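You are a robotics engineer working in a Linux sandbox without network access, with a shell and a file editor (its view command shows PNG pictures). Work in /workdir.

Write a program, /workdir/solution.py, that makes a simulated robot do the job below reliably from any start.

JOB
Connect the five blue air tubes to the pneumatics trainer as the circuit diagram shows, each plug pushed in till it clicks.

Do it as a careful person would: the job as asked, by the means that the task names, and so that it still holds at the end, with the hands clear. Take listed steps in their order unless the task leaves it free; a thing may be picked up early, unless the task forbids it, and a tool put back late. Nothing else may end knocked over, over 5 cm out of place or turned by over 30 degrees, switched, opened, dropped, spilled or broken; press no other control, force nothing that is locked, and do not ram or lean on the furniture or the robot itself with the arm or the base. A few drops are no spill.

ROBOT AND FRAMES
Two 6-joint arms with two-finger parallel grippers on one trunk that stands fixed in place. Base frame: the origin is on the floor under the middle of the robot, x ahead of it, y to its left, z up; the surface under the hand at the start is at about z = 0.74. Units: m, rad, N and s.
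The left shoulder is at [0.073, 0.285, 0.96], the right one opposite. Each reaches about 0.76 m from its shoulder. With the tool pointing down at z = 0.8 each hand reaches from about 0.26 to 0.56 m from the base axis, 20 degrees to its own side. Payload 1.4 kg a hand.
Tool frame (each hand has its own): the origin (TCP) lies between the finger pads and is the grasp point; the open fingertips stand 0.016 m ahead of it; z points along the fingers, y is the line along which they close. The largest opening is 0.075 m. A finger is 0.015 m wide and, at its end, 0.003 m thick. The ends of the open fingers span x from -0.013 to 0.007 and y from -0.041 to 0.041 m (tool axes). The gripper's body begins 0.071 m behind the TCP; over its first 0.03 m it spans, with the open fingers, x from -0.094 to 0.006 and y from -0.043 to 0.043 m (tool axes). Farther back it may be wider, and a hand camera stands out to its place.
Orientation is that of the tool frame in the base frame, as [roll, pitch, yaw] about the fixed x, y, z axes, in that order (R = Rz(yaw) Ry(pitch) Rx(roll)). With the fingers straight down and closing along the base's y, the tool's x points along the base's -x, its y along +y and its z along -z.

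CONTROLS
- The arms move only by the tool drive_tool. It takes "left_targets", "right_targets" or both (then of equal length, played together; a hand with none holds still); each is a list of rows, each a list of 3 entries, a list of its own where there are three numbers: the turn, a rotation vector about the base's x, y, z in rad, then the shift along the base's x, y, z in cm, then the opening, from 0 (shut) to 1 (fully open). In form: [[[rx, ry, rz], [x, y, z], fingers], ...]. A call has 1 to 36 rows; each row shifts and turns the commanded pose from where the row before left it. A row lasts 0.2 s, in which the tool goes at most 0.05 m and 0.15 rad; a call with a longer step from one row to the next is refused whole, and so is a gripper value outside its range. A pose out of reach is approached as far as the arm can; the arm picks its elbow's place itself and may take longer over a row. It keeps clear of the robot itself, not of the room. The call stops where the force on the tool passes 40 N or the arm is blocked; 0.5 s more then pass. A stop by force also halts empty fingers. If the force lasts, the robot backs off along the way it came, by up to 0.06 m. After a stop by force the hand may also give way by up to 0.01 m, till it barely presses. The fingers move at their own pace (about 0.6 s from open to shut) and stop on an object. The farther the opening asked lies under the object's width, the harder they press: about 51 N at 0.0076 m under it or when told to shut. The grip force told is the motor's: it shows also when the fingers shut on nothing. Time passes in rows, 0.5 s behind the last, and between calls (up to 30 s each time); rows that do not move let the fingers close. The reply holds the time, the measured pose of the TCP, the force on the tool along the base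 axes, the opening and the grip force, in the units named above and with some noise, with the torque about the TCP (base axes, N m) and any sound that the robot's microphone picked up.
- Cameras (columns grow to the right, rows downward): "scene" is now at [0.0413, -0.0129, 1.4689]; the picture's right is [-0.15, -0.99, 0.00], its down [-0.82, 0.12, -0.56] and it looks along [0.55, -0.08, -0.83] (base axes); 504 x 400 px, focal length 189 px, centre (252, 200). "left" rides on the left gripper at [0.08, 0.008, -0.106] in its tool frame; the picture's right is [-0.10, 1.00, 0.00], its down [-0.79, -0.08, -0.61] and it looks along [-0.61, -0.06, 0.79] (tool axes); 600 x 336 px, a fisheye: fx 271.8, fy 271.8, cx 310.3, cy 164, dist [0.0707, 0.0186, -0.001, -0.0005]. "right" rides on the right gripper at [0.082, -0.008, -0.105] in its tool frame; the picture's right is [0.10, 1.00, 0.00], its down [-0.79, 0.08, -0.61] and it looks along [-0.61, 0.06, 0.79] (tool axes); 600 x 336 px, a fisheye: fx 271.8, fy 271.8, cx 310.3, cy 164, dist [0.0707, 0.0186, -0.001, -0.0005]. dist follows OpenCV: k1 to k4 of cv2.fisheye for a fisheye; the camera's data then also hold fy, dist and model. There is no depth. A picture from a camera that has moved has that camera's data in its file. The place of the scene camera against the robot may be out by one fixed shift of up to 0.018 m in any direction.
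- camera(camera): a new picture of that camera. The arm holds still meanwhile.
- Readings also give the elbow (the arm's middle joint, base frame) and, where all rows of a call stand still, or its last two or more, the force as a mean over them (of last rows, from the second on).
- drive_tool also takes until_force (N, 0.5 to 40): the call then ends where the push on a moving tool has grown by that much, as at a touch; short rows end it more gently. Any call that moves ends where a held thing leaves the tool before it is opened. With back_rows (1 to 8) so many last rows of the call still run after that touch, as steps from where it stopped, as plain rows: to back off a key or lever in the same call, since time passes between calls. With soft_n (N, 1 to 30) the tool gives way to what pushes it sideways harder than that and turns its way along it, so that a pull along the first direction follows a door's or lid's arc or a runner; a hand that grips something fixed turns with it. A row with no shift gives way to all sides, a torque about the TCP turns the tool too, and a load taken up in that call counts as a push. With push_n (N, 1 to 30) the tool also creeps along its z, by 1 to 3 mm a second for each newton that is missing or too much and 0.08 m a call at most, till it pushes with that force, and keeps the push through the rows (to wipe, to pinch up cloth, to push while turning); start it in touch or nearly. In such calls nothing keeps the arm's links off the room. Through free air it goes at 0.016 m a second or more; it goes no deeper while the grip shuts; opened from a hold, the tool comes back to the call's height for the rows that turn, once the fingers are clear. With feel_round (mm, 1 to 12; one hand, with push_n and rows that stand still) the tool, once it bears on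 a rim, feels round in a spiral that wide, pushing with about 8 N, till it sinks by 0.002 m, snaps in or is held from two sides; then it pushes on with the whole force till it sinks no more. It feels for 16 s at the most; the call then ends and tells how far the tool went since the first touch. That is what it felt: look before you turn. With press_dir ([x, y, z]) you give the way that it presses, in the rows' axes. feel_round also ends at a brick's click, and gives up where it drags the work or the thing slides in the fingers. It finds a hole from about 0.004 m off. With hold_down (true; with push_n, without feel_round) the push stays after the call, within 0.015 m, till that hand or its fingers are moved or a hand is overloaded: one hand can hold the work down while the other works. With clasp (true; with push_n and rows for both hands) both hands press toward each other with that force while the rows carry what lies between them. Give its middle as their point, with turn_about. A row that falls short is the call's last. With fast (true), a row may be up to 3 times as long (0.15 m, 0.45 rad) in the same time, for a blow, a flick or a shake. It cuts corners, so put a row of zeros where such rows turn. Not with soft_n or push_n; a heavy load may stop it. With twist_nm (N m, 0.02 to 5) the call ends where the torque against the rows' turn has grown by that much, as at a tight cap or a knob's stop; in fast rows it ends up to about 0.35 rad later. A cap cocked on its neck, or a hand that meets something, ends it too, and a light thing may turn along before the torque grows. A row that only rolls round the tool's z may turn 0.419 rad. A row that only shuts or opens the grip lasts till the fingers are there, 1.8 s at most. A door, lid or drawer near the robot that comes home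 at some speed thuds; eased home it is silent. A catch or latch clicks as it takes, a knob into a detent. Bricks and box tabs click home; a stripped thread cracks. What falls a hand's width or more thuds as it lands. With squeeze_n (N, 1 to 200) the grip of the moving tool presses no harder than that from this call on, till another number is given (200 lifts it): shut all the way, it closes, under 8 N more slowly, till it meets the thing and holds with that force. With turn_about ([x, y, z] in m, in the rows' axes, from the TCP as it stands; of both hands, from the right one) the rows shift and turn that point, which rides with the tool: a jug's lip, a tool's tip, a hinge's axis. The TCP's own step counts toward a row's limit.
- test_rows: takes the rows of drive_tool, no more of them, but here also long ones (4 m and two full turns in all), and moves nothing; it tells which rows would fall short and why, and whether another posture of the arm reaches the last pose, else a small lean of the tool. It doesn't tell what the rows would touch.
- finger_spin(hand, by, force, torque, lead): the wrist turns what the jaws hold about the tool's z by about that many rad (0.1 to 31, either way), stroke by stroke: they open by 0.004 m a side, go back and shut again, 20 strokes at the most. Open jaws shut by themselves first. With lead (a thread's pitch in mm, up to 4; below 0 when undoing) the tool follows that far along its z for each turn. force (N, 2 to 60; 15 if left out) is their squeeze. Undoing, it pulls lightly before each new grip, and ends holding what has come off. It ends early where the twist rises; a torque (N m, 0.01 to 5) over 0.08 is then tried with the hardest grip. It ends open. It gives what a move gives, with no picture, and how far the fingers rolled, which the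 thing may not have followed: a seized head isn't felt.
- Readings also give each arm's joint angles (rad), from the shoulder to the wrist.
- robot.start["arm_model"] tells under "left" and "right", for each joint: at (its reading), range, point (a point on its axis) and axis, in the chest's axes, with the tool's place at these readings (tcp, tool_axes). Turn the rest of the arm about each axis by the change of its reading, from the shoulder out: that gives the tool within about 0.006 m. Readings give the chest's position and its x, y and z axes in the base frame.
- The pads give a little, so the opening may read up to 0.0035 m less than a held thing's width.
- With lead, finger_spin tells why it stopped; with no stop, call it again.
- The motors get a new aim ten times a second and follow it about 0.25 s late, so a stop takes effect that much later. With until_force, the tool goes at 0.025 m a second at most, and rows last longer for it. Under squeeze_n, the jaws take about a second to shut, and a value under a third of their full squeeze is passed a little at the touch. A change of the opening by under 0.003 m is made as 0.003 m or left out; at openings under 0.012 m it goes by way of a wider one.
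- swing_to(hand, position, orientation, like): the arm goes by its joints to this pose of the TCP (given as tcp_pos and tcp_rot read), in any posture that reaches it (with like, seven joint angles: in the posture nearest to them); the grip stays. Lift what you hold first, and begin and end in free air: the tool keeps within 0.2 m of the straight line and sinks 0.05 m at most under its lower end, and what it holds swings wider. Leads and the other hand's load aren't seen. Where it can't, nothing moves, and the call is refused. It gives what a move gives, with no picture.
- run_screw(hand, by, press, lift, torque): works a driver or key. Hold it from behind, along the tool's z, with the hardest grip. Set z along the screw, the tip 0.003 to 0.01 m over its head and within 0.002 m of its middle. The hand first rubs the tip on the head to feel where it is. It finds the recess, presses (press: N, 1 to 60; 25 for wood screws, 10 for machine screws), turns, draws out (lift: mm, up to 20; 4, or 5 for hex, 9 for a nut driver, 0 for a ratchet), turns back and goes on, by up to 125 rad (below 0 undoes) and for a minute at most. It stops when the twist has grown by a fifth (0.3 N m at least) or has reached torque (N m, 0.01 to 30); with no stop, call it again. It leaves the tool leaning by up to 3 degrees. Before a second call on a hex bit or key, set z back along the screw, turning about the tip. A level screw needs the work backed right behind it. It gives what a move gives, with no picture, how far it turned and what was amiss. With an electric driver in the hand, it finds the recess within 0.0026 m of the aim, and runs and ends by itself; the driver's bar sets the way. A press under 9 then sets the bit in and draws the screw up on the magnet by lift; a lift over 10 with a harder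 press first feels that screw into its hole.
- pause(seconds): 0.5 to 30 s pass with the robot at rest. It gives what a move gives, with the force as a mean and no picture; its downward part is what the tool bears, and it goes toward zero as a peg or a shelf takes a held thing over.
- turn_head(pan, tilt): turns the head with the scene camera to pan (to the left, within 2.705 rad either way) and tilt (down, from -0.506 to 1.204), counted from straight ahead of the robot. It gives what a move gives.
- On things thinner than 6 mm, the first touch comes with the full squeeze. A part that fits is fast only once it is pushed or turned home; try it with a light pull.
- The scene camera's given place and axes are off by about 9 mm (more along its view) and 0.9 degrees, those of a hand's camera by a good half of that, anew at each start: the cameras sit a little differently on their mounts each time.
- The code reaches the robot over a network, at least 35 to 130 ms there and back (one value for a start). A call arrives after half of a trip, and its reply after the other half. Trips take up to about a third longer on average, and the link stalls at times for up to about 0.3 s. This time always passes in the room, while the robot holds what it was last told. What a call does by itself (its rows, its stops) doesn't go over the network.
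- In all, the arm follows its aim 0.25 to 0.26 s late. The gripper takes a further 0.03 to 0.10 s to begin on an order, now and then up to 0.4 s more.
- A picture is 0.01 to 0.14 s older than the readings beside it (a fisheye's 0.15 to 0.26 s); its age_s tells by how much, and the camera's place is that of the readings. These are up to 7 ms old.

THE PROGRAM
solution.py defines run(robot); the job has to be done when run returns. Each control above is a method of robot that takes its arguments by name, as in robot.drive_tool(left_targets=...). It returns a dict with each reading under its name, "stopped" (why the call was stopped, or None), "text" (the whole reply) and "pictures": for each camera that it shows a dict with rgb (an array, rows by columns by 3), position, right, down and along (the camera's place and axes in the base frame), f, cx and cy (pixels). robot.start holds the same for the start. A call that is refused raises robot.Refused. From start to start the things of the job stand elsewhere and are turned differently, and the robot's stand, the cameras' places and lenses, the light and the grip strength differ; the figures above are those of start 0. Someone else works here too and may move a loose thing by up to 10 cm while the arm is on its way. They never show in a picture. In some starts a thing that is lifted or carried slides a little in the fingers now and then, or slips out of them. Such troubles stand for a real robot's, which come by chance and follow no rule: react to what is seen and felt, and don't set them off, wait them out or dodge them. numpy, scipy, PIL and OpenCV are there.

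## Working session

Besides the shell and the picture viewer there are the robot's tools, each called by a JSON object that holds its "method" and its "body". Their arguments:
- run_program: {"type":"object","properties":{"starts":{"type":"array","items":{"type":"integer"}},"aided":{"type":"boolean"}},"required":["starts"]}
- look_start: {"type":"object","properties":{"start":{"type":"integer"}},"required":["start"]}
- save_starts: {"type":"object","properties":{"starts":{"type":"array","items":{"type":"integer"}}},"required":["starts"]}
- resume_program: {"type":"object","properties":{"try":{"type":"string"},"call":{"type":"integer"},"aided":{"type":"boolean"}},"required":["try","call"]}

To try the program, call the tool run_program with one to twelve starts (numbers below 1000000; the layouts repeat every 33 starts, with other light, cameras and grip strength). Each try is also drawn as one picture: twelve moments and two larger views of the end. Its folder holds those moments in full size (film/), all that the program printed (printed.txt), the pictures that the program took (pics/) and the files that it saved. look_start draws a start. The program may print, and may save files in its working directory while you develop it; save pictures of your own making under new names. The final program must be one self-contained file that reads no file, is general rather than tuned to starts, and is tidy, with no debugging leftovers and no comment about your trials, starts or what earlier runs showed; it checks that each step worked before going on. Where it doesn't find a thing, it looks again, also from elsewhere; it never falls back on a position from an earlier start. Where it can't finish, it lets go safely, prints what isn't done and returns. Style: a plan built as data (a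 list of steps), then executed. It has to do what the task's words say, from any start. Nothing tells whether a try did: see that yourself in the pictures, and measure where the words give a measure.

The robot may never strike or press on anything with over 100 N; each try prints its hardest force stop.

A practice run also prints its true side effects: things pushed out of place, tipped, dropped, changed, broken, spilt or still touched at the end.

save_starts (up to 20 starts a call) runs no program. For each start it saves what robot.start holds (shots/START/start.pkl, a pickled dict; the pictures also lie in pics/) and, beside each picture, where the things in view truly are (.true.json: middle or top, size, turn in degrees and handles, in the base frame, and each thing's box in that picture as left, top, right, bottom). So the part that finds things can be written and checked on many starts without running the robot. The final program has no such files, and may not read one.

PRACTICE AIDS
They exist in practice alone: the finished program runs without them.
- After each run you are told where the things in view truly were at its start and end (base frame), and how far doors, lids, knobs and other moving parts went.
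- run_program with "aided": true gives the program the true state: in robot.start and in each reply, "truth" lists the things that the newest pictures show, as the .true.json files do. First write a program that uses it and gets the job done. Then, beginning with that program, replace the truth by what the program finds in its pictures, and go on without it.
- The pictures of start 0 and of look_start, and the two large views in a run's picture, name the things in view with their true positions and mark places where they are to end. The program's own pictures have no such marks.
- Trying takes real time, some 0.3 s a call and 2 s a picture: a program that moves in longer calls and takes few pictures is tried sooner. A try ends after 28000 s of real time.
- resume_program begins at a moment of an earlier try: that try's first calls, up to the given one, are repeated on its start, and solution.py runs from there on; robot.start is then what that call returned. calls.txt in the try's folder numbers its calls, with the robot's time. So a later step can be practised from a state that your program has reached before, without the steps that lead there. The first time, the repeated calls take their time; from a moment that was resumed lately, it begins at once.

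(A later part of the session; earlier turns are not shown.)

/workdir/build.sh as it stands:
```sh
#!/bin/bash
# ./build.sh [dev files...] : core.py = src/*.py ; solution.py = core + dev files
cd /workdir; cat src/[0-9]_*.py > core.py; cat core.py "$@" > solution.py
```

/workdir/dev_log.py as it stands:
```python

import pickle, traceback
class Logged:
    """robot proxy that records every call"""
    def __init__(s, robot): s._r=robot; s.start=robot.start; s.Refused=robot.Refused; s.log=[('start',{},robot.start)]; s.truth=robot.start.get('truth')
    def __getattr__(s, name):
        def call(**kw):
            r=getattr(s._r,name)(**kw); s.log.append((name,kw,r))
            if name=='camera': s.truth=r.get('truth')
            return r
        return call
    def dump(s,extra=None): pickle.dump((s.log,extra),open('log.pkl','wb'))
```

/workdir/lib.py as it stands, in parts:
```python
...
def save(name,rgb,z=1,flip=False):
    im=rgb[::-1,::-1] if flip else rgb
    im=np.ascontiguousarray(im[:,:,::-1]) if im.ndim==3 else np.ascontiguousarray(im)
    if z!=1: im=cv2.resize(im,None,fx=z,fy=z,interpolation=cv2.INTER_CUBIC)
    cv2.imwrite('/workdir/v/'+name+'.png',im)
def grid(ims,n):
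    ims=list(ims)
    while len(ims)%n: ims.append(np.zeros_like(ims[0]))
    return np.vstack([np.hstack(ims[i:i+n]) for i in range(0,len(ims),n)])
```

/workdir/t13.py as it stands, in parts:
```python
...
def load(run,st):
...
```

{"method": "run_program", "body": {"starts": [0,5,6,9,11,12,15,18,24,25,30,31], "aided": true}}

```text
start 0: the program ran to its end; ended at 62 s after 52 calls; force stops 0; side effects: none; picture: runs/018_start0/film.png
truly, at the start (base frame, m): blue air tube middle [0.329, 0.242, 0.744]; tube plug middle [0.438, 0.276, 0.746], turned -94.0 degrees; tube plug middle [0.432, 0.193, 0.746], turned -94.0 degrees; blue air tube middle [0.337, 0.069, 0.745]; tube plug middle [0.452, 0.058, 0.746], turned -116.0 degrees; tube plug middle [0.41, -0.017, 0.747], turned -117.0 degrees; blue air tube middle [0.417, -0.031, 0.744]; tube plug middle [0.522, 0.014, 0.746], turned -88.0 degrees; tube plug middle [0.524, -0.07, 0.746], turned -88.0 degrees; blue air tube middle [0.402, -0.141, 0.744]; tube plug middle [0.514, -0.117, 0.746], turned -100.0 degrees; tube plug middle [0.5, -0.2, 0.746], turned -100.0 degrees; blue air tube middle [0.391, -0.369, 0.744]; tube plug middle [0.504, -0.36, 0.746], turned -107.0 degrees; tube plug middle [0.48, -0.44, 0.746], turned -107.0 degrees; circuit diagram middle [0.717, -0.091, 0.873], turned -93.0 degrees
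truly, at the end (base frame, m): blue air tube middle [0.329, 0.242, 0.744]; tube plug middle [0.438, 0.276, 0.746], turned -94.0 degrees; tube plug middle [0.432, 0.193, 0.746], turned -94.0 degrees; blue air tube middle [0.337, 0.069, 0.745]; tube plug middle [0.452, 0.058, 0.746], turned -116.0 degrees; tube plug middle [0.41, -0.017, 0.747], turned -117.0 degrees; blue air tube middle [0.417, -0.031, 0.744]; tube plug middle [0.522, 0.014, 0.746], turned -88.0 degrees; tube plug middle [0.524, -0.07, 0.746], turned -88.0 degrees; blue air tube middle [0.402, -0.141, 0.744]; tube plug middle [0.514, -0.117, 0.746], turned -100.0 degrees; tube plug middle [0.5, -0.2, 0.746], turned -100.0 degrees; blue air tube middle [0.391, -0.369, 0.744]; tube plug middle [0.504, -0.36, 0.746], turned -107.0 degrees; tube plug middle [0.48, -0.44, 0.746], turned -107.0 degrees
trainer [0.53  0.22  0.785]
view left 0 14 False [ 0.5408  0.2053  0.7843 -0.0063]
view left 1 13 True [ 0.5353  0.2037  0.784  -0.0029]
view left 2 9 True [ 0.5239  0.2027  0.7845 -0.0009]
view left 3 17 True [ 0.5229  0.2026  0.7838 -0.0005]
view left 4 12 True [ 0.5231  0.2028  0.7839 -0.0007]
view left 5 8 True [ 0.523   0.2021  0.7838 -0.0003]
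view left 6 15 True [ 0.5234  0.2013  0.7843 -0.    ]
room 0.3618
room 0.7316
room 0.6389
room 0.3092
view right 0 13 False [ 0.522   0.1962  0.7842 -0.0113]
view right 1 11 False [ 0.522   0.1973  0.7834 -0.0084]
view right 2 5 True [ 0.5217  0.1959  0.7835 -0.0114]
view right 3 14 True [ 0.5223  0.1988  0.7837 -0.0053]
view right 4 10 True [ 0.5221  0.1986  0.7838 -0.0056]
view right 5 8 True [ 0.5222  0.1987  0.7837 -0.006 ]
view right 6 12 True [ 0.5223  0.1987  0.784  -0.006 ]
room 0.3637
room 0.7343
room 0.6404
room 0.3144
diagram [(0, 1), (2, 6), (3, 4), (5, 8), (7, 9)] [1.     0.9636 1.     0.9771 1.    ] 0.5434

start 5: the program ran to its end; ended at 58 s after 52 calls; force stops 0; side effects: none; picture: runs/018_start5/film.png
truly, at the start (base frame, m): blue air tube middle [0.315, 0.283, 0.744]; tube plug middle [0.42, 0.328, 0.746], turned -88.0 degrees; tube plug middle [0.422, 0.244, 0.746], turned -88.0 degrees; blue air tube middle [0.32, 0.161, 0.744]; tube plug middle [0.429, 0.192, 0.746], turned -96.0 degrees; tube plug middle [0.421, 0.108, 0.746], turned -96.0 degrees; blue air tube middle [0.369, -0.045, 0.744]; tube plug middle [0.46, 0.024, 0.746], turned -75.0 degrees; tube plug middle [0.483, -0.057, 0.746], turned -75.0 degrees; blue air tube middle [0.257, -0.083, 0.744]; tube plug middle [0.359, -0.053, 0.747], turned -93.0 degrees; tube plug middle [0.363, -0.087, 0.751], turned -72.0 degrees; blue air tube middle [0.254, -0.145, 0.743]; tube plug middle [0.364, -0.163, 0.746], turned -121.0 degrees; tube plug middle [0.332, -0.227, 0.746], turned -115.0 degrees
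truly, at the end (base frame, m): blue air tube middle [0.315, 0.283, 0.744]; tube plug middle [0.42, 0.328, 0.746], turned -88.0 degrees; tube plug middle [0.422, 0.244, 0.746], turned -88.0 degrees; blue air tube middle [0.32, 0.161, 0.744]; tube plug middle [0.429, 0.192, 0.746], turned -96.0 degrees; tube plug middle [0.421, 0.108, 0.746], turned -96.0 degrees; blue air tube middle [0.369, -0.045, 0.744]; tube plug middle [0.46, 0.024, 0.746], turned -75.0 degrees; tube plug middle [0.483, -0.057, 0.746], turned -75.0 degrees; blue air tube middle [0.257, -0.083, 0.744]; tube plug middle [0.359, -0.053, 0.747], turned -93.0 degrees; tube plug middle [0.363, -0.087, 0.751], turned -72.0 degrees; blue air tube middle [0.254, -0.145, 0.743]; tube plug middle [0.364, -0.163, 0.746], turned -121.0 degrees; tube plug middle [0.332, -0.227, 0.746], turned -115.0 degrees
trainer [0.56  0.3   0.785]
view left 0 17 True [ 0.5448  0.3062  0.7847 -0.0037]
view left 1 11 True [ 0.5399  0.307   0.7843 -0.0029]
view left 2 8 True [ 0.5354  0.3051  0.784  -0.0009]
view left 3 14 True [ 0.5358  0.3051  0.7831 -0.0008]
view left 4 13 True [ 0.5351  0.3053  0.7834 -0.0006]
view left 5 12 True [ 0.5352  0.3048  0.7834 -0.0002]
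view left 6 14 True [ 0.5345  0.3047  0.7834 -0.    ]
room 0.3046
room 0.6906
room 0.59
room 0.2475
view right 0 14 False [ 0.5341  0.3036  0.7836 -0.0012]
view right 1 12 True [ 0.534   0.303   0.7832 -0.0026]
view right 2 9 True [ 0.5335  0.2975  0.783  -0.0146]
view right 3 12 True [ 0.5333  0.2993  0.7833 -0.0116]
view right 4 11 True [ 0.5333  0.2987  0.7834 -0.013 ]
view right 5 11 True [ 0.5333  0.2978  0.7833 -0.0162]
view right 6 10 True [ 0.5332  0.2987  0.7837 -0.015 ]
room 0.3477
room 0.7241
room 0.6271
room 0.2992
diagram [(0, 1), (2, 6), (3, 4), (5, 8), (7, 9)] [1.     0.9603 1.     0.9811 1.    ] 0.5963

start 6: the program ran to its end; ended at 59 s after 52 calls; force stops 0; side effects: none; picture: runs/018_start6/film.png
truly, at the start (base frame, m): blue air tube middle [0.318, 0.327, 0.744]; tube plug middle [0.429, 0.357, 0.746], turned -96.0 degrees; tube plug middle [0.419, 0.273, 0.746], turned -96.0 degrees; blue air tube middle [0.375, 0.234, 0.744]; tube plug middle [0.493, 0.255, 0.746], turned -109.0 degrees; tube plug middle [0.465, 0.176, 0.746], turned -109.0 degrees; blue air tube middle [0.377, 0.047, 0.744]; tube plug middle [0.489, 0.069, 0.746], turned -100.0 degrees; tube plug middle [0.474, -0.013, 0.746], turned -100.0 degrees; blue air tube middle [0.365, -0.137, 0.744]; tube plug middle [0.463, -0.079, 0.746], turned -80.0 degrees; tube plug middle [0.477, -0.159, 0.746], turned -81.0 degrees; blue air tube middle [0.288, -0.184, 0.746]; tube plug middle [0.365, -0.251, 0.747], turned -151.0 degrees; tube plug middle [0.354, -0.266, 0.746], turned -122.0 degrees
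truly, at the end (base frame, m): blue air tube middle [0.318, 0.327, 0.744]; tube plug middle [0.429, 0.357, 0.746], turned -96.0 degrees; tube plug middle [0.419, 0.273, 0.746], turned -96.0 degrees; blue air tube middle [0.375, 0.234, 0.744]; tube plug middle [0.493, 0.255, 0.746], turned -109.0 degrees; tube plug middle [0.465, 0.176, 0.746], turned -109.0 degrees; blue air tube middle [0.377, 0.047, 0.744]; tube plug middle [0.489, 0.069, 0.746], turned -100.0 degrees; tube plug middle [0.474, -0.013, 0.746], turned -100.0 degrees; blue air tube middle [0.365, -0.137, 0.744]; tube plug middle [0.463, -0.079, 0.746], turned -80.0 degrees; tube plug middle [0.477, -0.159, 0.746], turned -81.0 degrees; blue air tube middle [0.288, -0.184, 0.746]; tube plug middle [0.365, -0.251, 0.747], turned -151.0 degrees; tube plug middle [0.354, -0.266, 0.746], turned -122.0 degrees; teal t-shirt middle [0.448, -0.74, 0.77], its own corners (two of the hem, then the upper outer ends) [[0.371, -0.719, 0.742], [0.437, -0.769, 0.744], [0.436, -0.826, 0.741], [0.393, -0.651, 0.741]], the middle of its top edge [0.547, -0.765, 0.749], 17% lying open
trainer [0.53  0.345 0.785]
view left 0 15 False [0.5371 0.3517 0.7846 0.0019]
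view left 1 11 True [0.5316 0.3537 0.7842 0.0001]
view left 2 8 True [0.5324 0.3544 0.7842 0.0003]
view left 3 13 True [ 0.5326  0.3549  0.7829 -0.0007]
view left 4 13 True [ 0.5326  0.3547  0.7829 -0.0005]
view left 5 7 True [ 0.5335  0.3553  0.7829 -0.0009]
view left 6 12 True [ 0.5336  0.3557  0.7829 -0.0008]
room 0.3089
room 0.6953
room 0.5953
room 0.2506
view right 0 11 False [0.5328 0.359  0.7821 0.0064]
view right 1 14 True [0.5326 0.3611 0.7823 0.0107]
view right 2 8 True [0.5321 0.3673 0.7827 0.0238]
view right 3 13 True [0.5321 0.3673 0.7824 0.0242]
view right 4 13 True [0.5322 0.3673 0.7824 0.0246]
view right 5 11 True [0.5322 0.368  0.7826 0.0261]
view right 6 11 True [0.5321 0.3681 0.7825 0.0264]
room 0.2267
room 0.6325
room 0.5298
room 0.1679
diagram [(0, 1), (2, 6), (3, 4), (5, 8), (7, 9)] [1.     0.9574 1.     0.9751 1.    ] 0.6125

start 9: the program ran to its end; ended at 61 s after 52 calls; force stops 0; side effects: none; picture: runs/018_start9/film.png
truly, at the start (base frame, m): blue air tube middle [0.314, 0.141, 0.746]; tube plug middle [0.405, 0.208, 0.746], turned -76.0 degrees; tube plug middle [0.428, 0.129, 0.746], turned -74.0 degrees; blue air tube middle [0.383, 0.108, 0.744]; tube plug middle [0.493, 0.13, 0.746], turned -101.0 degrees; tube plug middle [0.481, 0.047, 0.746], turned -101.0 degrees; blue air tube middle [0.343, -0.06, 0.744]; tube plug middle [0.42, 0.024, 0.746], turned -64.0 degrees; tube plug middle [0.457, -0.051, 0.746], turned -64.0 degrees; blue air tube middle [0.347, -0.177, 0.744]; tube plug middle [0.462, -0.177, 0.746], turned -112.0 degrees; tube plug middle [0.43, -0.255, 0.746], turned -112.0 degrees; blue air tube middle [0.371, -0.407, 0.744]; tube plug middle [0.452, -0.327, 0.746], turned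 -67.0 degrees; tube plug middle [0.485, -0.404, 0.746], turned -67.0 degrees
truly, at the end (base frame, m): blue air tube middle [0.314, 0.141, 0.746]; tube plug middle [0.405, 0.208, 0.746], turned -76.0 degrees; tube plug middle [0.428, 0.129, 0.746], turned -74.0 degrees; blue air tube middle [0.383, 0.108, 0.744]; tube plug middle [0.493, 0.13, 0.746], turned -101.0 degrees; tube plug middle [0.481, 0.047, 0.746], turned -101.0 degrees; blue air tube middle [0.343, -0.06, 0.744]; tube plug middle [0.42, 0.024, 0.746], turned -64.0 degrees; tube plug middle [0.457, -0.051, 0.746], turned -64.0 degrees; blue air tube middle [0.347, -0.177, 0.744]; tube plug middle [0.462, -0.177, 0.746], turned -112.0 degrees; tube plug middle [0.43, -0.255, 0.746], turned -112.0 degrees; blue air tube middle [0.371, -0.407, 0.744]; tube plug middle [0.452, -0.327, 0.746], turned -67.0 degrees; tube plug middle [0.485, -0.404, 0.746], turned -67.0 degrees
trainer [0.53  0.255 0.785]
view left 0 17 False [0.5318 0.2534 0.7846 0.0023]
view left 1 12 True [0.5267 0.2547 0.7843 0.0007]
view left 2 11 True [0.5274 0.2563 0.7845 0.0008]
view left 3 13 True [0.5279 0.2559 0.7843 0.0007]
view left 4 12 True [0.5273 0.2559 0.7842 0.0009]
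view left 5 12 True [0.5288 0.2567 0.7845 0.0003]
view left 6 10 True [0.5283 0.2565 0.7846 0.0005]
room 0.3413
room 0.7171
room 0.621
room 0.2868
view right 0 10 False [0.5281 0.2579 0.7841 0.0053]
view right 1 12 True [0.5279 0.2582 0.7836 0.0057]
view right 2 5 True [0.5278 0.2571 0.7835 0.0041]
view right 3 14 True [0.5278 0.2574 0.7835 0.0046]
view right 4 14 True [0.5279 0.2567 0.7836 0.0034]
view right 5 11 True [0.5279 0.2564 0.7836 0.0029]
view right 6 12 True [0.528  0.2567 0.7838 0.0033]
room 0.3214
room 0.7031
room 0.6066
room 0.2699
diagram [(0, 1), (2, 6), (3, 4), (5, 8), (7, 9)] [1.     0.9592 1.     0.9846 1.    ] 0.6174

start 11: the program ran to its end; ended at 59 s after 52 calls; force stops 0; side effects: none; picture: runs/018_start11/film.png
truly, at the start (base frame, m): blue air tube middle [0.339, 0.211, 0.744]; tube plug middle [0.4, 0.307, 0.746], turned -54.0 degrees; tube plug middle [0.449, 0.239, 0.746], turned -54.0 degrees; blue air tube middle [0.358, 0.094, 0.744]; tube plug middle [0.432, 0.181, 0.746], turned -62.0 degrees; tube plug middle [0.472, 0.107, 0.746], turned -62.0 degrees; blue air tube middle [0.342, -0.067, 0.744]; tube plug middle [0.399, 0.023, 0.746], turned -51.0 degrees; tube plug middle [0.414, 0.007, 0.746], turned -25.0 degrees; blue air tube middle [0.398, -0.194, 0.744]; tube plug middle [0.498, -0.144, 0.746], turned -86.0 degrees; tube plug middle [0.51, -0.232, 0.746], turned -89.0 degrees; blue air tube middle [0.34, -0.381, 0.744]; tube plug middle [0.412, -0.293, 0.746], turned -61.0 degrees; tube plug middle [0.453, -0.366, 0.746], turned -61.0 degrees
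truly, at the end (base frame, m): blue air tube middle [0.339, 0.211, 0.744]; tube plug middle [0.4, 0.307, 0.746], turned -54.0 degrees; tube plug middle [0.449, 0.239, 0.746], turned -54.0 degrees; blue air tube middle [0.358, 0.094, 0.744]; tube plug middle [0.432, 0.181, 0.746], turned -62.0 degrees; tube plug middle [0.472, 0.107, 0.746], turned -62.0 degrees; blue air tube middle [0.342, -0.067, 0.744]; tube plug middle [0.399, 0.023, 0.746], turned -51.0 degrees; tube plug middle [0.414, 0.007, 0.746], turned -25.0 degrees; blue air tube middle [0.398, -0.194, 0.744]; tube plug middle [0.498, -0.144, 0.746], turned -86.0 degrees; tube plug middle [0.51, -0.232, 0.746], turned -89.0 degrees; blue air tube middle [0.34, -0.381, 0.744]; tube plug middle [0.412, -0.293, 0.746], turned -61.0 degrees; tube plug middle [0.453, -0.366, 0.746], turned -61.0 degrees
trainer [0.56  0.32  0.785]
view left 0 12 False [ 0.5494  0.3111  0.7853 -0.004 ]
view left 1 10 True [ 0.5527  0.3076  0.7852 -0.0008]
view left 2 8 True [ 0.5462  0.3075  0.7845 -0.0005]
view left 3 13 True [ 0.5476  0.3068  0.7842 -0.0004]
view left 4 14 True [0.547  0.3052 0.7836 0.0009]
view left 5 10 True [0.5471 0.3055 0.7836 0.0007]
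view left 6 11 True [0.5467 0.3056 0.7837 0.0008]
room 0.2456
room 0.6427
room 0.5335
room 0.1752
view right 0 14 False [0.5466 0.3052 0.7835 0.0002]
view right 1 12 True [ 0.5466  0.3045  0.7836 -0.0013]
view right 2 7 True [ 0.5464  0.3018  0.7834 -0.0074]
view right 3 13 True [ 0.5463  0.3023  0.7833 -0.0064]
view right 4 11 True [ 0.5462  0.3022  0.7832 -0.0069]
view right 5 10 True [ 0.5465  0.3021  0.7829 -0.0094]
view right 6 11 True [ 0.5464  0.3029  0.7829 -0.0083]
room 0.2777
room 0.6696
room 0.5627
room 0.2133
diagram [(0, 1), (2, 6), (3, 4), (5, 8), (7, 9)] [1.     0.9605 1.     0.9898 1.    ] 0.5886

start 12: the program ran to its end; ended at 60 s after 52 calls; force stops 0; side effects: none; picture: runs/018_start12/film.png
truly, at the start (base frame, m): blue air tube middle [0.405, 0.331, 0.744]; tube plug middle [0.518, 0.314, 0.746], turned -120.0 degrees; tube plug middle [0.476, 0.242, 0.746], turned -120.0 degrees; blue air tube middle [0.397, 0.036, 0.744]; tube plug middle [0.499, 0.09, 0.746], turned -83.0 degrees; tube plug middle [0.506, 0.005, 0.746], turned -83.0 degrees; blue air tube middle [0.408, -0.007, 0.745]; tube plug middle [0.513, 0.035, 0.746], turned -90.0 degrees; tube plug middle [0.514, -0.036, 0.746], turned -82.0 degrees; blue air tube middle [0.333, -0.188, 0.744]; tube plug middle [0.414, -0.108, 0.746], turned -67.0 degrees; tube plug middle [0.447, -0.185, 0.746], turned -67.0 degrees; blue air tube middle [0.362, -0.361, 0.744]; tube plug middle [0.455, -0.295, 0.746], turned -76.0 degrees; tube plug middle [0.475, -0.376, 0.746], turned -76.0 degrees; circuit diagram middle [0.712, -0.113, 0.873], turned -88.0 degrees
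truly, at the end (base frame, m): blue air tube middle [0.405, 0.331, 0.744]; tube plug middle [0.518, 0.314, 0.746], turned -120.0 degrees; tube plug middle [0.476, 0.242, 0.746], turned -120.0 degrees; blue air tube middle [0.397, 0.036, 0.744]; tube plug middle [0.499, 0.09, 0.746], turned -83.0 degrees; tube plug middle [0.506, 0.005, 0.746], turned -83.0 degrees; blue air tube middle [0.408, -0.007, 0.745]; tube plug middle [0.513, 0.035, 0.746], turned -90.0 degrees; tube plug middle [0.514, -0.036, 0.746], turned -82.0 degrees; blue air tube middle [0.333, -0.188, 0.744]; tube plug middle [0.414, -0.108, 0.746], turned -67.0 degrees; tube plug middle [0.447, -0.185, 0.746], turned -67.0 degrees; blue air tube middle [0.362, -0.361, 0.744]; tube plug middle [0.455, -0.295, 0.746], turned -76.0 degrees; tube plug middle [0.475, -0.376, 0.746], turned -76.0 degrees
trainer [0.555 0.305 0.785]
view left 0 9 True [0.5447 0.2628 0.785  0.0044]
view left 1 10 True [0.5342 0.2616 0.7843 0.0016]
view left 2 0 True [0.5338 0.262  0.7843 0.0016]
view left 3 12 True [0.5312 0.2607 0.7838 0.0023]
view left 4 13 True [0.532  0.2617 0.7838 0.0015]
view left 5 8 True [0.5327 0.2617 0.7838 0.0015]
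view left 6 11 True [0.5321 0.2617 0.7839 0.0016]
room 0.326
room 0.7086
room 0.6089
room 0.2696
view right 0 8 True [0.5314 0.2621 0.7838 0.0043]
view right 1 10 True [0.5325 0.2681 0.7835 0.0155]
view right 2 6 True [0.5329 0.2701 0.7837 0.0202]
view right 3 7 True [0.5327 0.2708 0.7833 0.0221]
view right 4 6 True [0.5327 0.2708 0.7831 0.0224]
view right 5 6 True [0.5331 0.2713 0.7831 0.0204]
view right 6 4 True [0.5331 0.2712 0.7832 0.0201]
room 0.26
room 0.658
room 0.5567
room 0.1977
diagram [(0, 1), (2, 6), (3, 4), (5, 8), (7, 9)] [1.     0.9386 1.     0.9584 0.9995] 0.6441

start 15: the program ran to its end; ended at 58 s after 52 calls; force stops 0; side effects: none; picture: runs/018_start15/film.png
truly, at the start (base frame, m): blue air tube middle [0.355, 0.235, 0.744]; tube plug middle [0.41, 0.334, 0.746], turned -52.0 degrees; tube plug middle [0.466, 0.267, 0.746], turned -52.0 degrees; blue air tube middle [0.353, 0.188, 0.748]; tube plug middle [0.456, 0.139, 0.747], turned -137.0 degrees; tube plug middle [0.401, 0.088, 0.746], turned -132.0 degrees; blue air tube middle [0.399, 0.015, 0.744]; tube plug middle [0.496, 0.075, 0.746], turned -80.0 degrees; tube plug middle [0.51, -0.008, 0.746], turned -80.0 degrees; blue air tube middle [0.349, -0.172, 0.748]; tube plug middle [0.433, -0.093, 0.746], turned -68.0 degrees; tube plug middle [0.459, -0.164, 0.746], turned -63.0 degrees; blue air tube middle [0.357, -0.165, 0.746]; tube plug middle [0.467, -0.144, 0.747], turned -100.0 degrees; tube plug middle [0.456, -0.222, 0.746], turned -99.0 degrees; teal t-shirt middle [0.448, -0.791, 0.77], its own corners (two of the hem, then the upper outer ends) [[0.37, -0.77, 0.742], [0.437, -0.819, 0.744], [0.436, -0.876, 0.741], [0.393, -0.701, 0.741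]], the middle of its top edge [0.546, -0.815, 0.749], 17% lying open
truly, at the end (base frame, m): blue air tube middle [0.355, 0.235, 0.744]; tube plug middle [0.41, 0.334, 0.746], turned -52.0 degrees; tube plug middle [0.466, 0.267, 0.746], turned -52.0 degrees; blue air tube middle [0.353, 0.188, 0.748]; tube plug middle [0.456, 0.139, 0.747], turned -137.0 degrees; tube plug middle [0.401, 0.088, 0.746], turned -132.0 degrees; blue air tube middle [0.399, 0.015, 0.744]; tube plug middle [0.496, 0.075, 0.746], turned -80.0 degrees; tube plug middle [0.51, -0.008, 0.746], turned -80.0 degrees; blue air tube middle [0.349, -0.172, 0.748]; tube plug middle [0.433, -0.093, 0.746], turned -68.0 degrees; tube plug middle [0.459, -0.164, 0.746], turned -63.0 degrees; blue air tube middle [0.357, -0.165, 0.746]; tube plug middle [0.467, -0.144, 0.747], turned -100.0 degrees; tube plug middle [0.456, -0.222, 0.746], turned -99.0 degrees
trainer [0.53  0.315 0.785]
view left 0 15 False [ 0.5337  0.3087  0.7848 -0.0049]
view left 1 10 True [ 0.5347  0.3067  0.7844 -0.0039]
view left 2 9 True [ 0.5234  0.3001  0.7846 -0.0007]
view left 3 16 True [ 0.5251  0.2995  0.7849 -0.0012]
view left 4 14 True [ 0.5252  0.3003  0.785  -0.0016]
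view left 5 12 True [ 0.5255  0.2996  0.7847 -0.0013]
view left 6 14 True [ 0.5254  0.2998  0.7849 -0.0012]
room 0.351
room 0.7275
room 0.6348
room 0.3026
view right 0 15 False [0.5248 0.3018 0.7852 0.0019]
view right 1 13 True [0.5246 0.3026 0.7847 0.0038]
view right 2 7 True [0.5245 0.3095 0.7846 0.0175]
view right 3 13 True [0.5243 0.3107 0.7849 0.0197]
view right 4 10 True [0.5244 0.311  0.7849 0.0193]
view right 5 11 True [0.5249 0.31   0.7851 0.0147]
view right 6 10 True [0.5249 0.3105 0.7857 0.0147]
room 0.3043
room 0.6839
room 0.5883
room 0.2496
diagram [(0, 1), (2, 6), (3, 4), (5, 8), (7, 9)] [1.     0.9714 1.     0.9878 1.    ] 0.5378

start 18: the program ran to its end; ended at 97 s after 68 calls; force stops 0; side effects: none; picture: runs/018_start18/film.png
truly, at the start (base frame, m): blue air tube middle [0.258, 0.247, 0.743]; tube plug middle [0.36, 0.299, 0.746], turned -84.0 degrees; tube plug middle [0.368, 0.216, 0.746], turned -84.0 degrees; blue air tube middle [0.332, 0.042, 0.744]; tube plug middle [0.434, 0.088, 0.746], turned -88.0 degrees; tube plug middle [0.442, 0.008, 0.746], turned -87.0 degrees; blue air tube middle [0.381, -0.06, 0.744]; tube plug middle [0.497, -0.071, 0.746], turned -119.0 degrees; tube plug middle [0.448, -0.158, 0.746], turned -124.0 degrees; blue air tube middle [0.379, -0.167, 0.746]; tube plug middle [0.466, -0.084, 0.747], turned -68.0 degrees; tube plug middle [0.496, -0.198, 0.746], turned -83.0 degrees; blue air tube middle [0.313, -0.316, 0.744]; tube plug middle [0.421, -0.28, 0.746], turned -93.0 degrees; tube plug middle [0.417, -0.364, 0.746], turned -93.0 degrees
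truly, at the end (base frame, m): blue air tube middle [0.258, 0.247, 0.743]; tube plug middle [0.36, 0.299, 0.746], turned -84.0 degrees; tube plug middle [0.368, 0.216, 0.746], turned -84.0 degrees; blue air tube middle [0.332, 0.042, 0.744]; tube plug middle [0.434, 0.088, 0.746], turned -88.0 degrees; tube plug middle [0.442, 0.008, 0.746], turned -87.0 degrees; blue air tube middle [0.381, -0.06, 0.744]; tube plug middle [0.497, -0.071, 0.746], turned -119.0 degrees; tube plug middle [0.448, -0.158, 0.746], turned -124.0 degrees; blue air tube middle [0.379, -0.167, 0.746]; tube plug middle [0.466, -0.084, 0.747], turned -68.0 degrees; tube plug middle [0.496, -0.198, 0.746], turned -83.0 degrees; blue air tube middle [0.313, -0.316, 0.744]; tube plug middle [0.421, -0.28, 0.746], turned -93.0 degrees; tube plug middle [0.417, -0.364, 0.746], turned -93.0 degrees; circuit diagram middle [0.724, -0.063, 0.873], turned -90.0 degrees
trainer [0.52  0.31  0.785]
view left 0 9 False [0.5255 0.3076 0.7842 0.0014]
view left 1 6 True [0.5348 0.3045 0.7844 0.0042]
view left 2 6 True [ 0.5398  0.3093  0.7849 -0.0003]
view left 3 11 True [0.5391 0.3083 0.7849 0.0004]
view left 4 13 True [0.5408 0.307  0.7844 0.0019]
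view left 5 11 True [0.5434 0.3086 0.7846 0.001 ]
view left 6 13 True [0.543  0.3089 0.7847 0.0013]
room 0.2633
room 0.6552
room 0.552
room 0.1993
view right 0 13 True [0.5423 0.3122 0.7847 0.0078]
view right 1 10 True [0.5422 0.3127 0.785  0.0091]
view right 2 7 True [0.5418 0.3128 0.7851 0.0089]
view right 3 12 True [0.5413 0.3118 0.7848 0.0065]
view right 4 9 True [0.5411 0.3122 0.785  0.0075]
view right 5 8 True [0.5412 0.3117 0.785  0.0061]
view right 6 10 True [0.5412 0.3117 0.7852 0.0062]
room 0.2532
room 0.6522
room 0.5473
room 0.1888
diagram [(0, 1), (2, 3), (4, 8), (5, 6), (7, 9)] [0.1622 0.6595 0.9558 1.     0.9197] 0.3144
diagram [(0, 1), (2, 3), (4, 8), (5, 6), (7, 9)] [0.1657 0.663  0.9584 1.     0.9222] 0.3135
diagram [(0, 1), (2, 3), (4, 8), (5, 6), (7, 9)] [0.1614 0.6698 0.9614 1.     0.9442] 0.3024
diagram [(0, 1), (2, 3), (4, 8), (5, 6), (7, 9)] [0.1687 0.6697 0.9625 1.     0.9491] 0.2944
Traceback (most recent call last):
  File "solution.py", line 780, in run
    job.read_circuit()
    ~~~~~~~~~~~~~~~~^^
  File "solution.py", line 751, in read_circuit
    raise Trouble("the diagram cannot be read")
<run_path>.Trouble: the diagram cannot be read

start 24: the program ran to its end; ended at 60 s after 52 calls; force stops 0; side effects: none; picture: runs/018_start24/film.png
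truly, at the start (base frame, m): blue air tube middle [0.295, 0.232, 0.744]; tube plug middle [0.364, 0.323, 0.746], turned -59.0 degrees; tube plug middle [0.408, 0.251, 0.746], turned -59.0 degrees; blue air tube middle [0.393, 0.006, 0.745]; tube plug middle [0.473, 0.079, 0.746], turned -63.0 degrees; tube plug middle [0.511, 0.005, 0.746], turned -63.0 degrees; blue air tube middle [0.329, -0.019, 0.752]; tube plug middle [0.427, 0.041, 0.746], turned -82.0 degrees; tube plug middle [0.439, -0.042, 0.746], turned -82.0 degrees; blue air tube middle [0.282, 0.021, 0.743]; tube plug middle [0.394, -0.001, 0.746], turned -123.0 degrees; tube plug middle [0.349, -0.071, 0.746], turned -123.0 degrees; blue air tube middle [0.325, -0.151, 0.744]; tube plug middle [0.439, -0.15, 0.746], turned -111.0 degrees; tube plug middle [0.409, -0.229, 0.746], turned -111.0 degrees; circuit diagram middle [0.702, 0.01, 0.873], turned -90.0 degrees
truly, at the end (base frame, m): blue air tube middle [0.295, 0.232, 0.744]; tube plug middle [0.364, 0.323, 0.746], turned -59.0 degrees; tube plug middle [0.408, 0.251, 0.746], turned -59.0 degrees; blue air tube middle [0.393, 0.006, 0.745]; tube plug middle [0.473, 0.079, 0.746], turned -63.0 degrees; tube plug middle [0.511, 0.005, 0.746], turned -63.0 degrees; blue air tube middle [0.329, -0.019, 0.752]; tube plug middle [0.427, 0.041, 0.746], turned -82.0 degrees; tube plug middle [0.439, -0.042, 0.746], turned -82.0 degrees; blue air tube middle [0.282, 0.021, 0.743]; tube plug middle [0.394, -0.001, 0.746], turned -123.0 degrees; tube plug middle [0.349, -0.071, 0.746], turned -123.0 degrees; blue air tube middle [0.325, -0.151, 0.744]; tube plug middle [0.439, -0.15, 0.746], turned -111.0 degrees; tube plug middle [0.409, -0.229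, 0.746], turned -111.0 degrees
trainer [0.55  0.315 0.785]
view left 0 14 False [ 0.5478  0.3057  0.7848 -0.0008]
view left 1 11 True [ 0.542   0.3059  0.7849 -0.0007]
view left 2 7 True [ 0.5438  0.304   0.7842 -0.0005]
view left 3 13 True [ 0.5446  0.3043  0.7836 -0.001 ]
view left 4 13 True [0.5433 0.3022 0.7832 0.0006]
view left 5 12 True [ 0.5447  0.3036  0.7834 -0.0002]
view left 6 13 True [ 0.5451  0.3036  0.7834 -0.0003]
room 0.2577
room 0.653
room 0.546
room 0.1897
view right 0 14 True [ 0.5452  0.303   0.7835 -0.0011]
view right 1 13 True [ 0.5449  0.2985  0.7829 -0.0107]
view right 2 6 True [ 0.5445  0.2958  0.7829 -0.0168]
view right 3 15 True [ 0.5443  0.297   0.7832 -0.0151]
view right 4 12 True [ 0.5442  0.2971  0.7831 -0.015 ]
view right 5 11 True [ 0.5443  0.297   0.7831 -0.016 ]
view right 6 11 True [ 0.5441  0.2977  0.7833 -0.0154]
room 0.3131
room 0.6982
room 0.5912
room 0.2491
diagram [(0, 1), (2, 6), (3, 4), (5, 8), (7, 9)] [1.     0.9599 1.     0.9788 1.    ] 0.5378

start 25: the program ran to its end; ended at 98 s after 68 calls; force stops 0; side effects: none; picture: runs/018_start25/film.png
truly, at the start (base frame, m): blue air tube middle [0.325, 0.291, 0.744]; tube plug middle [0.389, 0.388, 0.746], turned -54.0 degrees; tube plug middle [0.433, 0.318, 0.746], turned -54.0 degrees; blue air tube middle [0.276, 0.172, 0.743]; tube plug middle [0.38, 0.157, 0.746], turned -117.0 degrees; tube plug middle [0.374, 0.137, 0.746], turned -91.0 degrees; blue air tube middle [0.368, 0.122, 0.744]; tube plug middle [0.486, 0.151, 0.746], turned -129.0 degrees; tube plug middle [0.432, 0.086, 0.746], turned -130.0 degrees; blue air tube middle [0.368, -0.119, 0.744]; tube plug middle [0.458, -0.055, 0.746], turned -73.0 degrees; tube plug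 middle [0.474, -0.105, 0.746], turned -61.0 degrees; blue air tube middle [0.366, -0.219, 0.746]; tube plug middle [0.459, -0.261, 0.746], turned -136.0 degrees; tube plug middle [0.449, -0.288, 0.746], turned -110.0 degrees
truly, at the end (base frame, m): blue air tube middle [0.325, 0.291, 0.744]; tube plug middle [0.433, 0.318, 0.746], turned -54.0 degrees; blue air tube middle [0.276, 0.172, 0.743]; tube plug middle [0.38, 0.157, 0.746], turned -117.0 degrees; tube plug middle [0.374, 0.137, 0.746], turned -91.0 degrees; blue air tube middle [0.368, 0.122, 0.744]; tube plug middle [0.486, 0.151, 0.746], turned -129.0 degrees; tube plug middle [0.432, 0.086, 0.746], turned -130.0 degrees; blue air tube middle [0.368, -0.119, 0.744]; tube plug middle [0.458, -0.055, 0.746], turned -73.0 degrees; tube plug middle [0.474, -0.105, 0.746], turned -61.0 degrees; blue air tube middle [0.366, -0.219, 0.746]; tube plug middle [0.459, -0.261, 0.746], turned -136.0 degrees; tube plug middle [0.449, -0.288, 0.746], turned -110.0 degrees; circuit diagram middle [0.709, -0.015, 0.873], turned -91.0 degrees
trainer [0.565 0.34  0.785]
view left 0 14 False [0.5402 0.3433 0.7849 0.0033]
view left 1 8 True [0.5356 0.3423 0.785  0.0069]
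view left 2 5 True [0.5544 0.3478 0.7836 0.0007]
view left 3 12 True [ 0.5561  0.3513  0.7829 -0.001 ]
view left 4 12 True [ 0.5573  0.3517  0.7828 -0.0013]
view left 5 9 True [ 0.5579  0.3521  0.7826 -0.0016]
view left 6 12 True [ 0.5578  0.3524  0.7826 -0.0017]
room 0.1732
room 0.5822
room 0.466
room 0.0909
view right 0 11 False [ 0.5585  0.3463  0.7826 -0.0135]
view right 1 10 False [ 0.5583  0.3478  0.7824 -0.0106]
view right 2 8 True [ 0.5584  0.3436  0.7823 -0.0192]
view right 3 12 True [ 0.558   0.3328  0.7819 -0.0421]
view right 4 9 True [ 0.5579  0.3327  0.7817 -0.0427]
view right 5 9 True [ 0.5579  0.3314  0.7819 -0.046 ]
view right 6 10 True [ 0.5578  0.3314  0.7822 -0.0468]
room 0.3395
room 0.7145
room 0.6059
room 0.277
diagram [(0, 1), (2, 3), (4, 8), (5, 6), (7, 9)] [0.1516 0.6958 0.973  1.     0.9598] 0.0629
diagram [(0, 1), (2, 3), (4, 8), (5, 6), (7, 9)] [0.1498 0.6958 0.9818 1.     0.9581] 0.0726
diagram [(0, 1), (2, 3), (4, 8), (5, 6), (7, 9)] [0.1478 0.6985 0.9811 1.     0.9704] 0.076
diagram [(0, 1), (2, 3), (4, 8), (5, 6), (7, 9)] [0.1508 0.699  0.9843 1.     0.97  ] 0.0592
Traceback (most recent call last):
  File "solution.py", line 780, in run
    job.read_circuit()
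    ~~~~~~~~~~~~~~~~^^
  File "solution.py", line 751, in read_circuit
    raise Trouble("the diagram cannot be read")
<run_path>.Trouble: the diagram cannot be read

start 30: the program ran to its end; ended at 98 s after 68 calls; force stops 0; side effects: none; picture: runs/018_start30/film.png
truly, at the start (base frame, m): blue air tube middle [0.404, 0.299, 0.744]; tube plug middle [0.513, 0.333, 0.746], turned -94.0 degrees; tube plug middle [0.507, 0.249, 0.746], turned -94.0 degrees; blue air tube middle [0.361, 0.112, 0.748]; tube plug middle [0.446, 0.182, 0.747], turned -70.0 degrees; tube plug middle [0.468, 0.134, 0.747], turned -58.0 degrees; blue air tube middle [0.416, 0.123, 0.744]; tube plug middle [0.525, 0.155, 0.746], turned -97.0 degrees; tube plug middle [0.519, 0.07, 0.746], turned -96.0 degrees; blue air tube middle [0.344, -0.124, 0.744]; tube plug middle [0.458, -0.12, 0.746], turned -109.0 degrees; tube plug middle [0.43, -0.199, 0.746], turned -109.0 degrees; blue air tube middle [0.295, -0.311, 0.744]; tube plug middle [0.369, -0.224, 0.746], turned -62.0 degrees; tube plug middle [0.409, -0.298, 0.746], turned -62.0 degrees; circuit diagram middle [0.705, -0.13, 0.873], turned -92.0 degrees
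truly, at the end (base frame, m): blue air tube middle [0.404, 0.299, 0.744]; tube plug middle [0.513, 0.333, 0.746], turned -94.0 degrees; tube plug middle [0.507, 0.249, 0.746], turned -94.0 degrees; blue air tube middle [0.361, 0.112, 0.748]; tube plug middle [0.446, 0.182, 0.747], turned -70.0 degrees; tube plug middle [0.468, 0.134, 0.747], turned -58.0 degrees; blue air tube middle [0.416, 0.123, 0.744]; tube plug middle [0.525, 0.155, 0.746], turned -97.0 degrees; tube plug middle [0.519, 0.07, 0.746], turned -96.0 degrees; blue air tube middle [0.344, -0.124, 0.744]; tube plug middle [0.458, -0.12, 0.746], turned -109.0 degrees; tube plug middle [0.43, -0.199, 0.746], turned -109.0 degrees; blue air tube middle [0.295, -0.311, 0.744]; circuit diagram middle [0.705, -0.13, 0.873], turned -92.0 degrees
trainer [0.525 0.315 0.785]
view left 0 13 True [ 0.5354  0.3039  0.7846 -0.0004]
view left 1 8 True [0.5351 0.2985 0.7841 0.0049]
view left 2 0 True [0.5358 0.2988 0.7841 0.0048]
view left 3 12 True [0.5552 0.3042 0.7846 0.0006]
view left 4 13 True [ 0.5562  0.3054  0.785  -0.0004]
view left 5 12 True [ 0.5575  0.3058  0.7846 -0.0004]
view left 6 15 True [ 0.5576  0.3057  0.7848 -0.0003]
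room 0.1947
room 0.6027
room 0.4884
room 0.1172
view right 0 11 True [ 0.5575  0.2997  0.7844 -0.0113]
view right 1 9 True [ 0.5573  0.2955  0.7843 -0.0193]
view right 2 6 True [ 0.5571  0.2917  0.7842 -0.0272]
view right 3 10 True [ 0.5561  0.2885  0.7836 -0.0351]
view right 4 7 True [ 0.5562  0.2885  0.7836 -0.0346]
view right 5 9 True [ 0.5564  0.2883  0.7834 -0.0374]
view right 6 8 True [ 0.5562  0.2877  0.7835 -0.0388]
room 0.2954
room 0.6794
room 0.5688
room 0.2355
diagram [(0, 1), (2, 3), (4, 8), (5, 6), (7, 9)] [0.0277 0.6667 0.9546 1.     0.9564] 0.1888
diagram [(0, 1), (2, 3), (4, 8), (5, 6), (7, 9)] [0.0279 0.6701 0.9544 1.     0.9595] 0.183
diagram [(0, 1), (2, 3), (4, 8), (5, 6), (7, 9)] [0.0276 0.6747 0.9546 1.     0.9603] 0.1889
diagram [(0, 1), (2, 3), (4, 8), (5, 6), (7, 9)] [0.0327 0.6745 0.9636 1.     0.9619] 0.1685
Traceback (most recent call last):
  File "solution.py", line 780, in run
    job.read_circuit()
    ~~~~~~~~~~~~~~~~^^
  File "solution.py", line 751, in read_circuit
    raise Trouble("the diagram cannot be read")
<run_path>.Trouble: the diagram cannot be read

start 31: the program ran to its end; ended at 58 s after 52 calls; force stops 0; side effects: none; picture: runs/018_start31/film.png
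truly, at the start (base frame, m): blue air tube middle [0.318, 0.143, 0.746]; tube plug middle [0.42, 0.207, 0.746], turned -79.0 degrees; tube plug middle [0.428, 0.103, 0.747], turned -88.0 degrees; blue air tube middle [0.411, 0.112, 0.744]; tube plug middle [0.498, 0.183, 0.746], turned -73.0 degrees; tube plug middle [0.525, 0.112, 0.746], turned -69.0 degrees; blue air tube middle [0.392, 0.027, 0.744]; tube plug middle [0.51, 0.06, 0.746], turned -111.0 degrees; tube plug middle [0.48, -0.019, 0.746], turned -111.0 degrees; blue air tube middle [0.41, -0.135, 0.744]; tube plug middle [0.522, -0.161, 0.746], turned -125.0 degrees; tube plug middle [0.47, -0.235, 0.746], turned -128.0 degrees; blue air tube middle [0.369, -0.243, 0.745]; tube plug middle [0.471, -0.187, 0.747], turned -83.0 degrees; tube plug middle [0.477, -0.271, 0.746], turned -81.0 degrees
truly, at the end (base frame, m): blue air tube middle [0.318, 0.143, 0.746]; tube plug middle [0.42, 0.207, 0.746], turned -79.0 degrees; tube plug middle [0.428, 0.103, 0.747], turned -88.0 degrees; blue air tube middle [0.411, 0.112, 0.744]; tube plug middle [0.498, 0.183, 0.746], turned -73.0 degrees; tube plug middle [0.525, 0.112, 0.746], turned -69.0 degrees; blue air tube middle [0.392, 0.027, 0.744]; tube plug middle [0.51, 0.06, 0.746], turned -111.0 degrees; tube plug middle [0.48, -0.019, 0.746], turned -111.0 degrees; blue air tube middle [0.41, -0.135, 0.744]; tube plug middle [0.522, -0.161, 0.746], turned -125.0 degrees; tube plug middle [0.47, -0.235, 0.746], turned -128.0 degrees; blue air tube middle [0.369, -0.243, 0.745]; tube plug middle [0.471, -0.187, 0.747], turned -83.0 degrees; tube plug middle [0.477, -0.271, 0.746], turned -81.0 degrees
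trainer [0.54  0.265 0.785]
view left 0 14 False [0.5342 0.2514 0.7848 0.0003]
view left 1 12 True [0.5335 0.2514 0.7847 0.0001]
view left 2 10 True [ 0.5351  0.2536  0.7844 -0.0003]
view left 3 12 True [ 0.5347  0.2535  0.7839 -0.0007]
view left 4 11 True [ 0.5346  0.2532  0.7838 -0.0004]
view left 5 12 True [ 0.5352  0.2534  0.7838 -0.0006]
view left 6 12 True [ 0.5346  0.2535  0.7838 -0.0004]
room 0.2997
room 0.6834
room 0.5829
room 0.2401
view right 0 11 False [ 0.5345  0.2534  0.7837 -0.0001]
view right 1 12 True [ 0.5343  0.2528  0.7832 -0.0012]
view right 2 6 True [ 0.5337  0.2513  0.7833 -0.0047]
view right 3 15 True [ 0.5336  0.2516  0.7835 -0.0046]
view right 4 14 True [ 0.5336  0.2515  0.7836 -0.0048]
view right 5 10 True [ 0.5336  0.2515  0.7836 -0.0064]
view right 6 13 True [ 0.5336  0.2515  0.7837 -0.0064]
room 0.3277
room 0.7066
room 0.6071
room 0.271
diagram [(0, 1), (2, 6), (3, 4), (5, 8), (7, 9)] [1.     0.9535 1.     0.9731 1.    ] 0.5844
```

```bash
cd /workdir
python3 -c "
from lib import *
ims=[]
for s in (12,18,25,30,6,9):
    log,ex=pickle.load(open(f'runs/018_start{s}/log.pkl','rb'))
    P=[r['pictures'][k['camera']] for n,k,r in log if n=='camera']
    ims.append(P[2]['rgb'][::-1,::-1][140:,100:]); ims.append(cv2.resize(P[0]['rgb'][90:230,130:380],(500,280),interpolation=cv2.INTER_CUBIC)[40:236])
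save('a',grid(ims,4),0.95)
"
```

```text
(no output)
```

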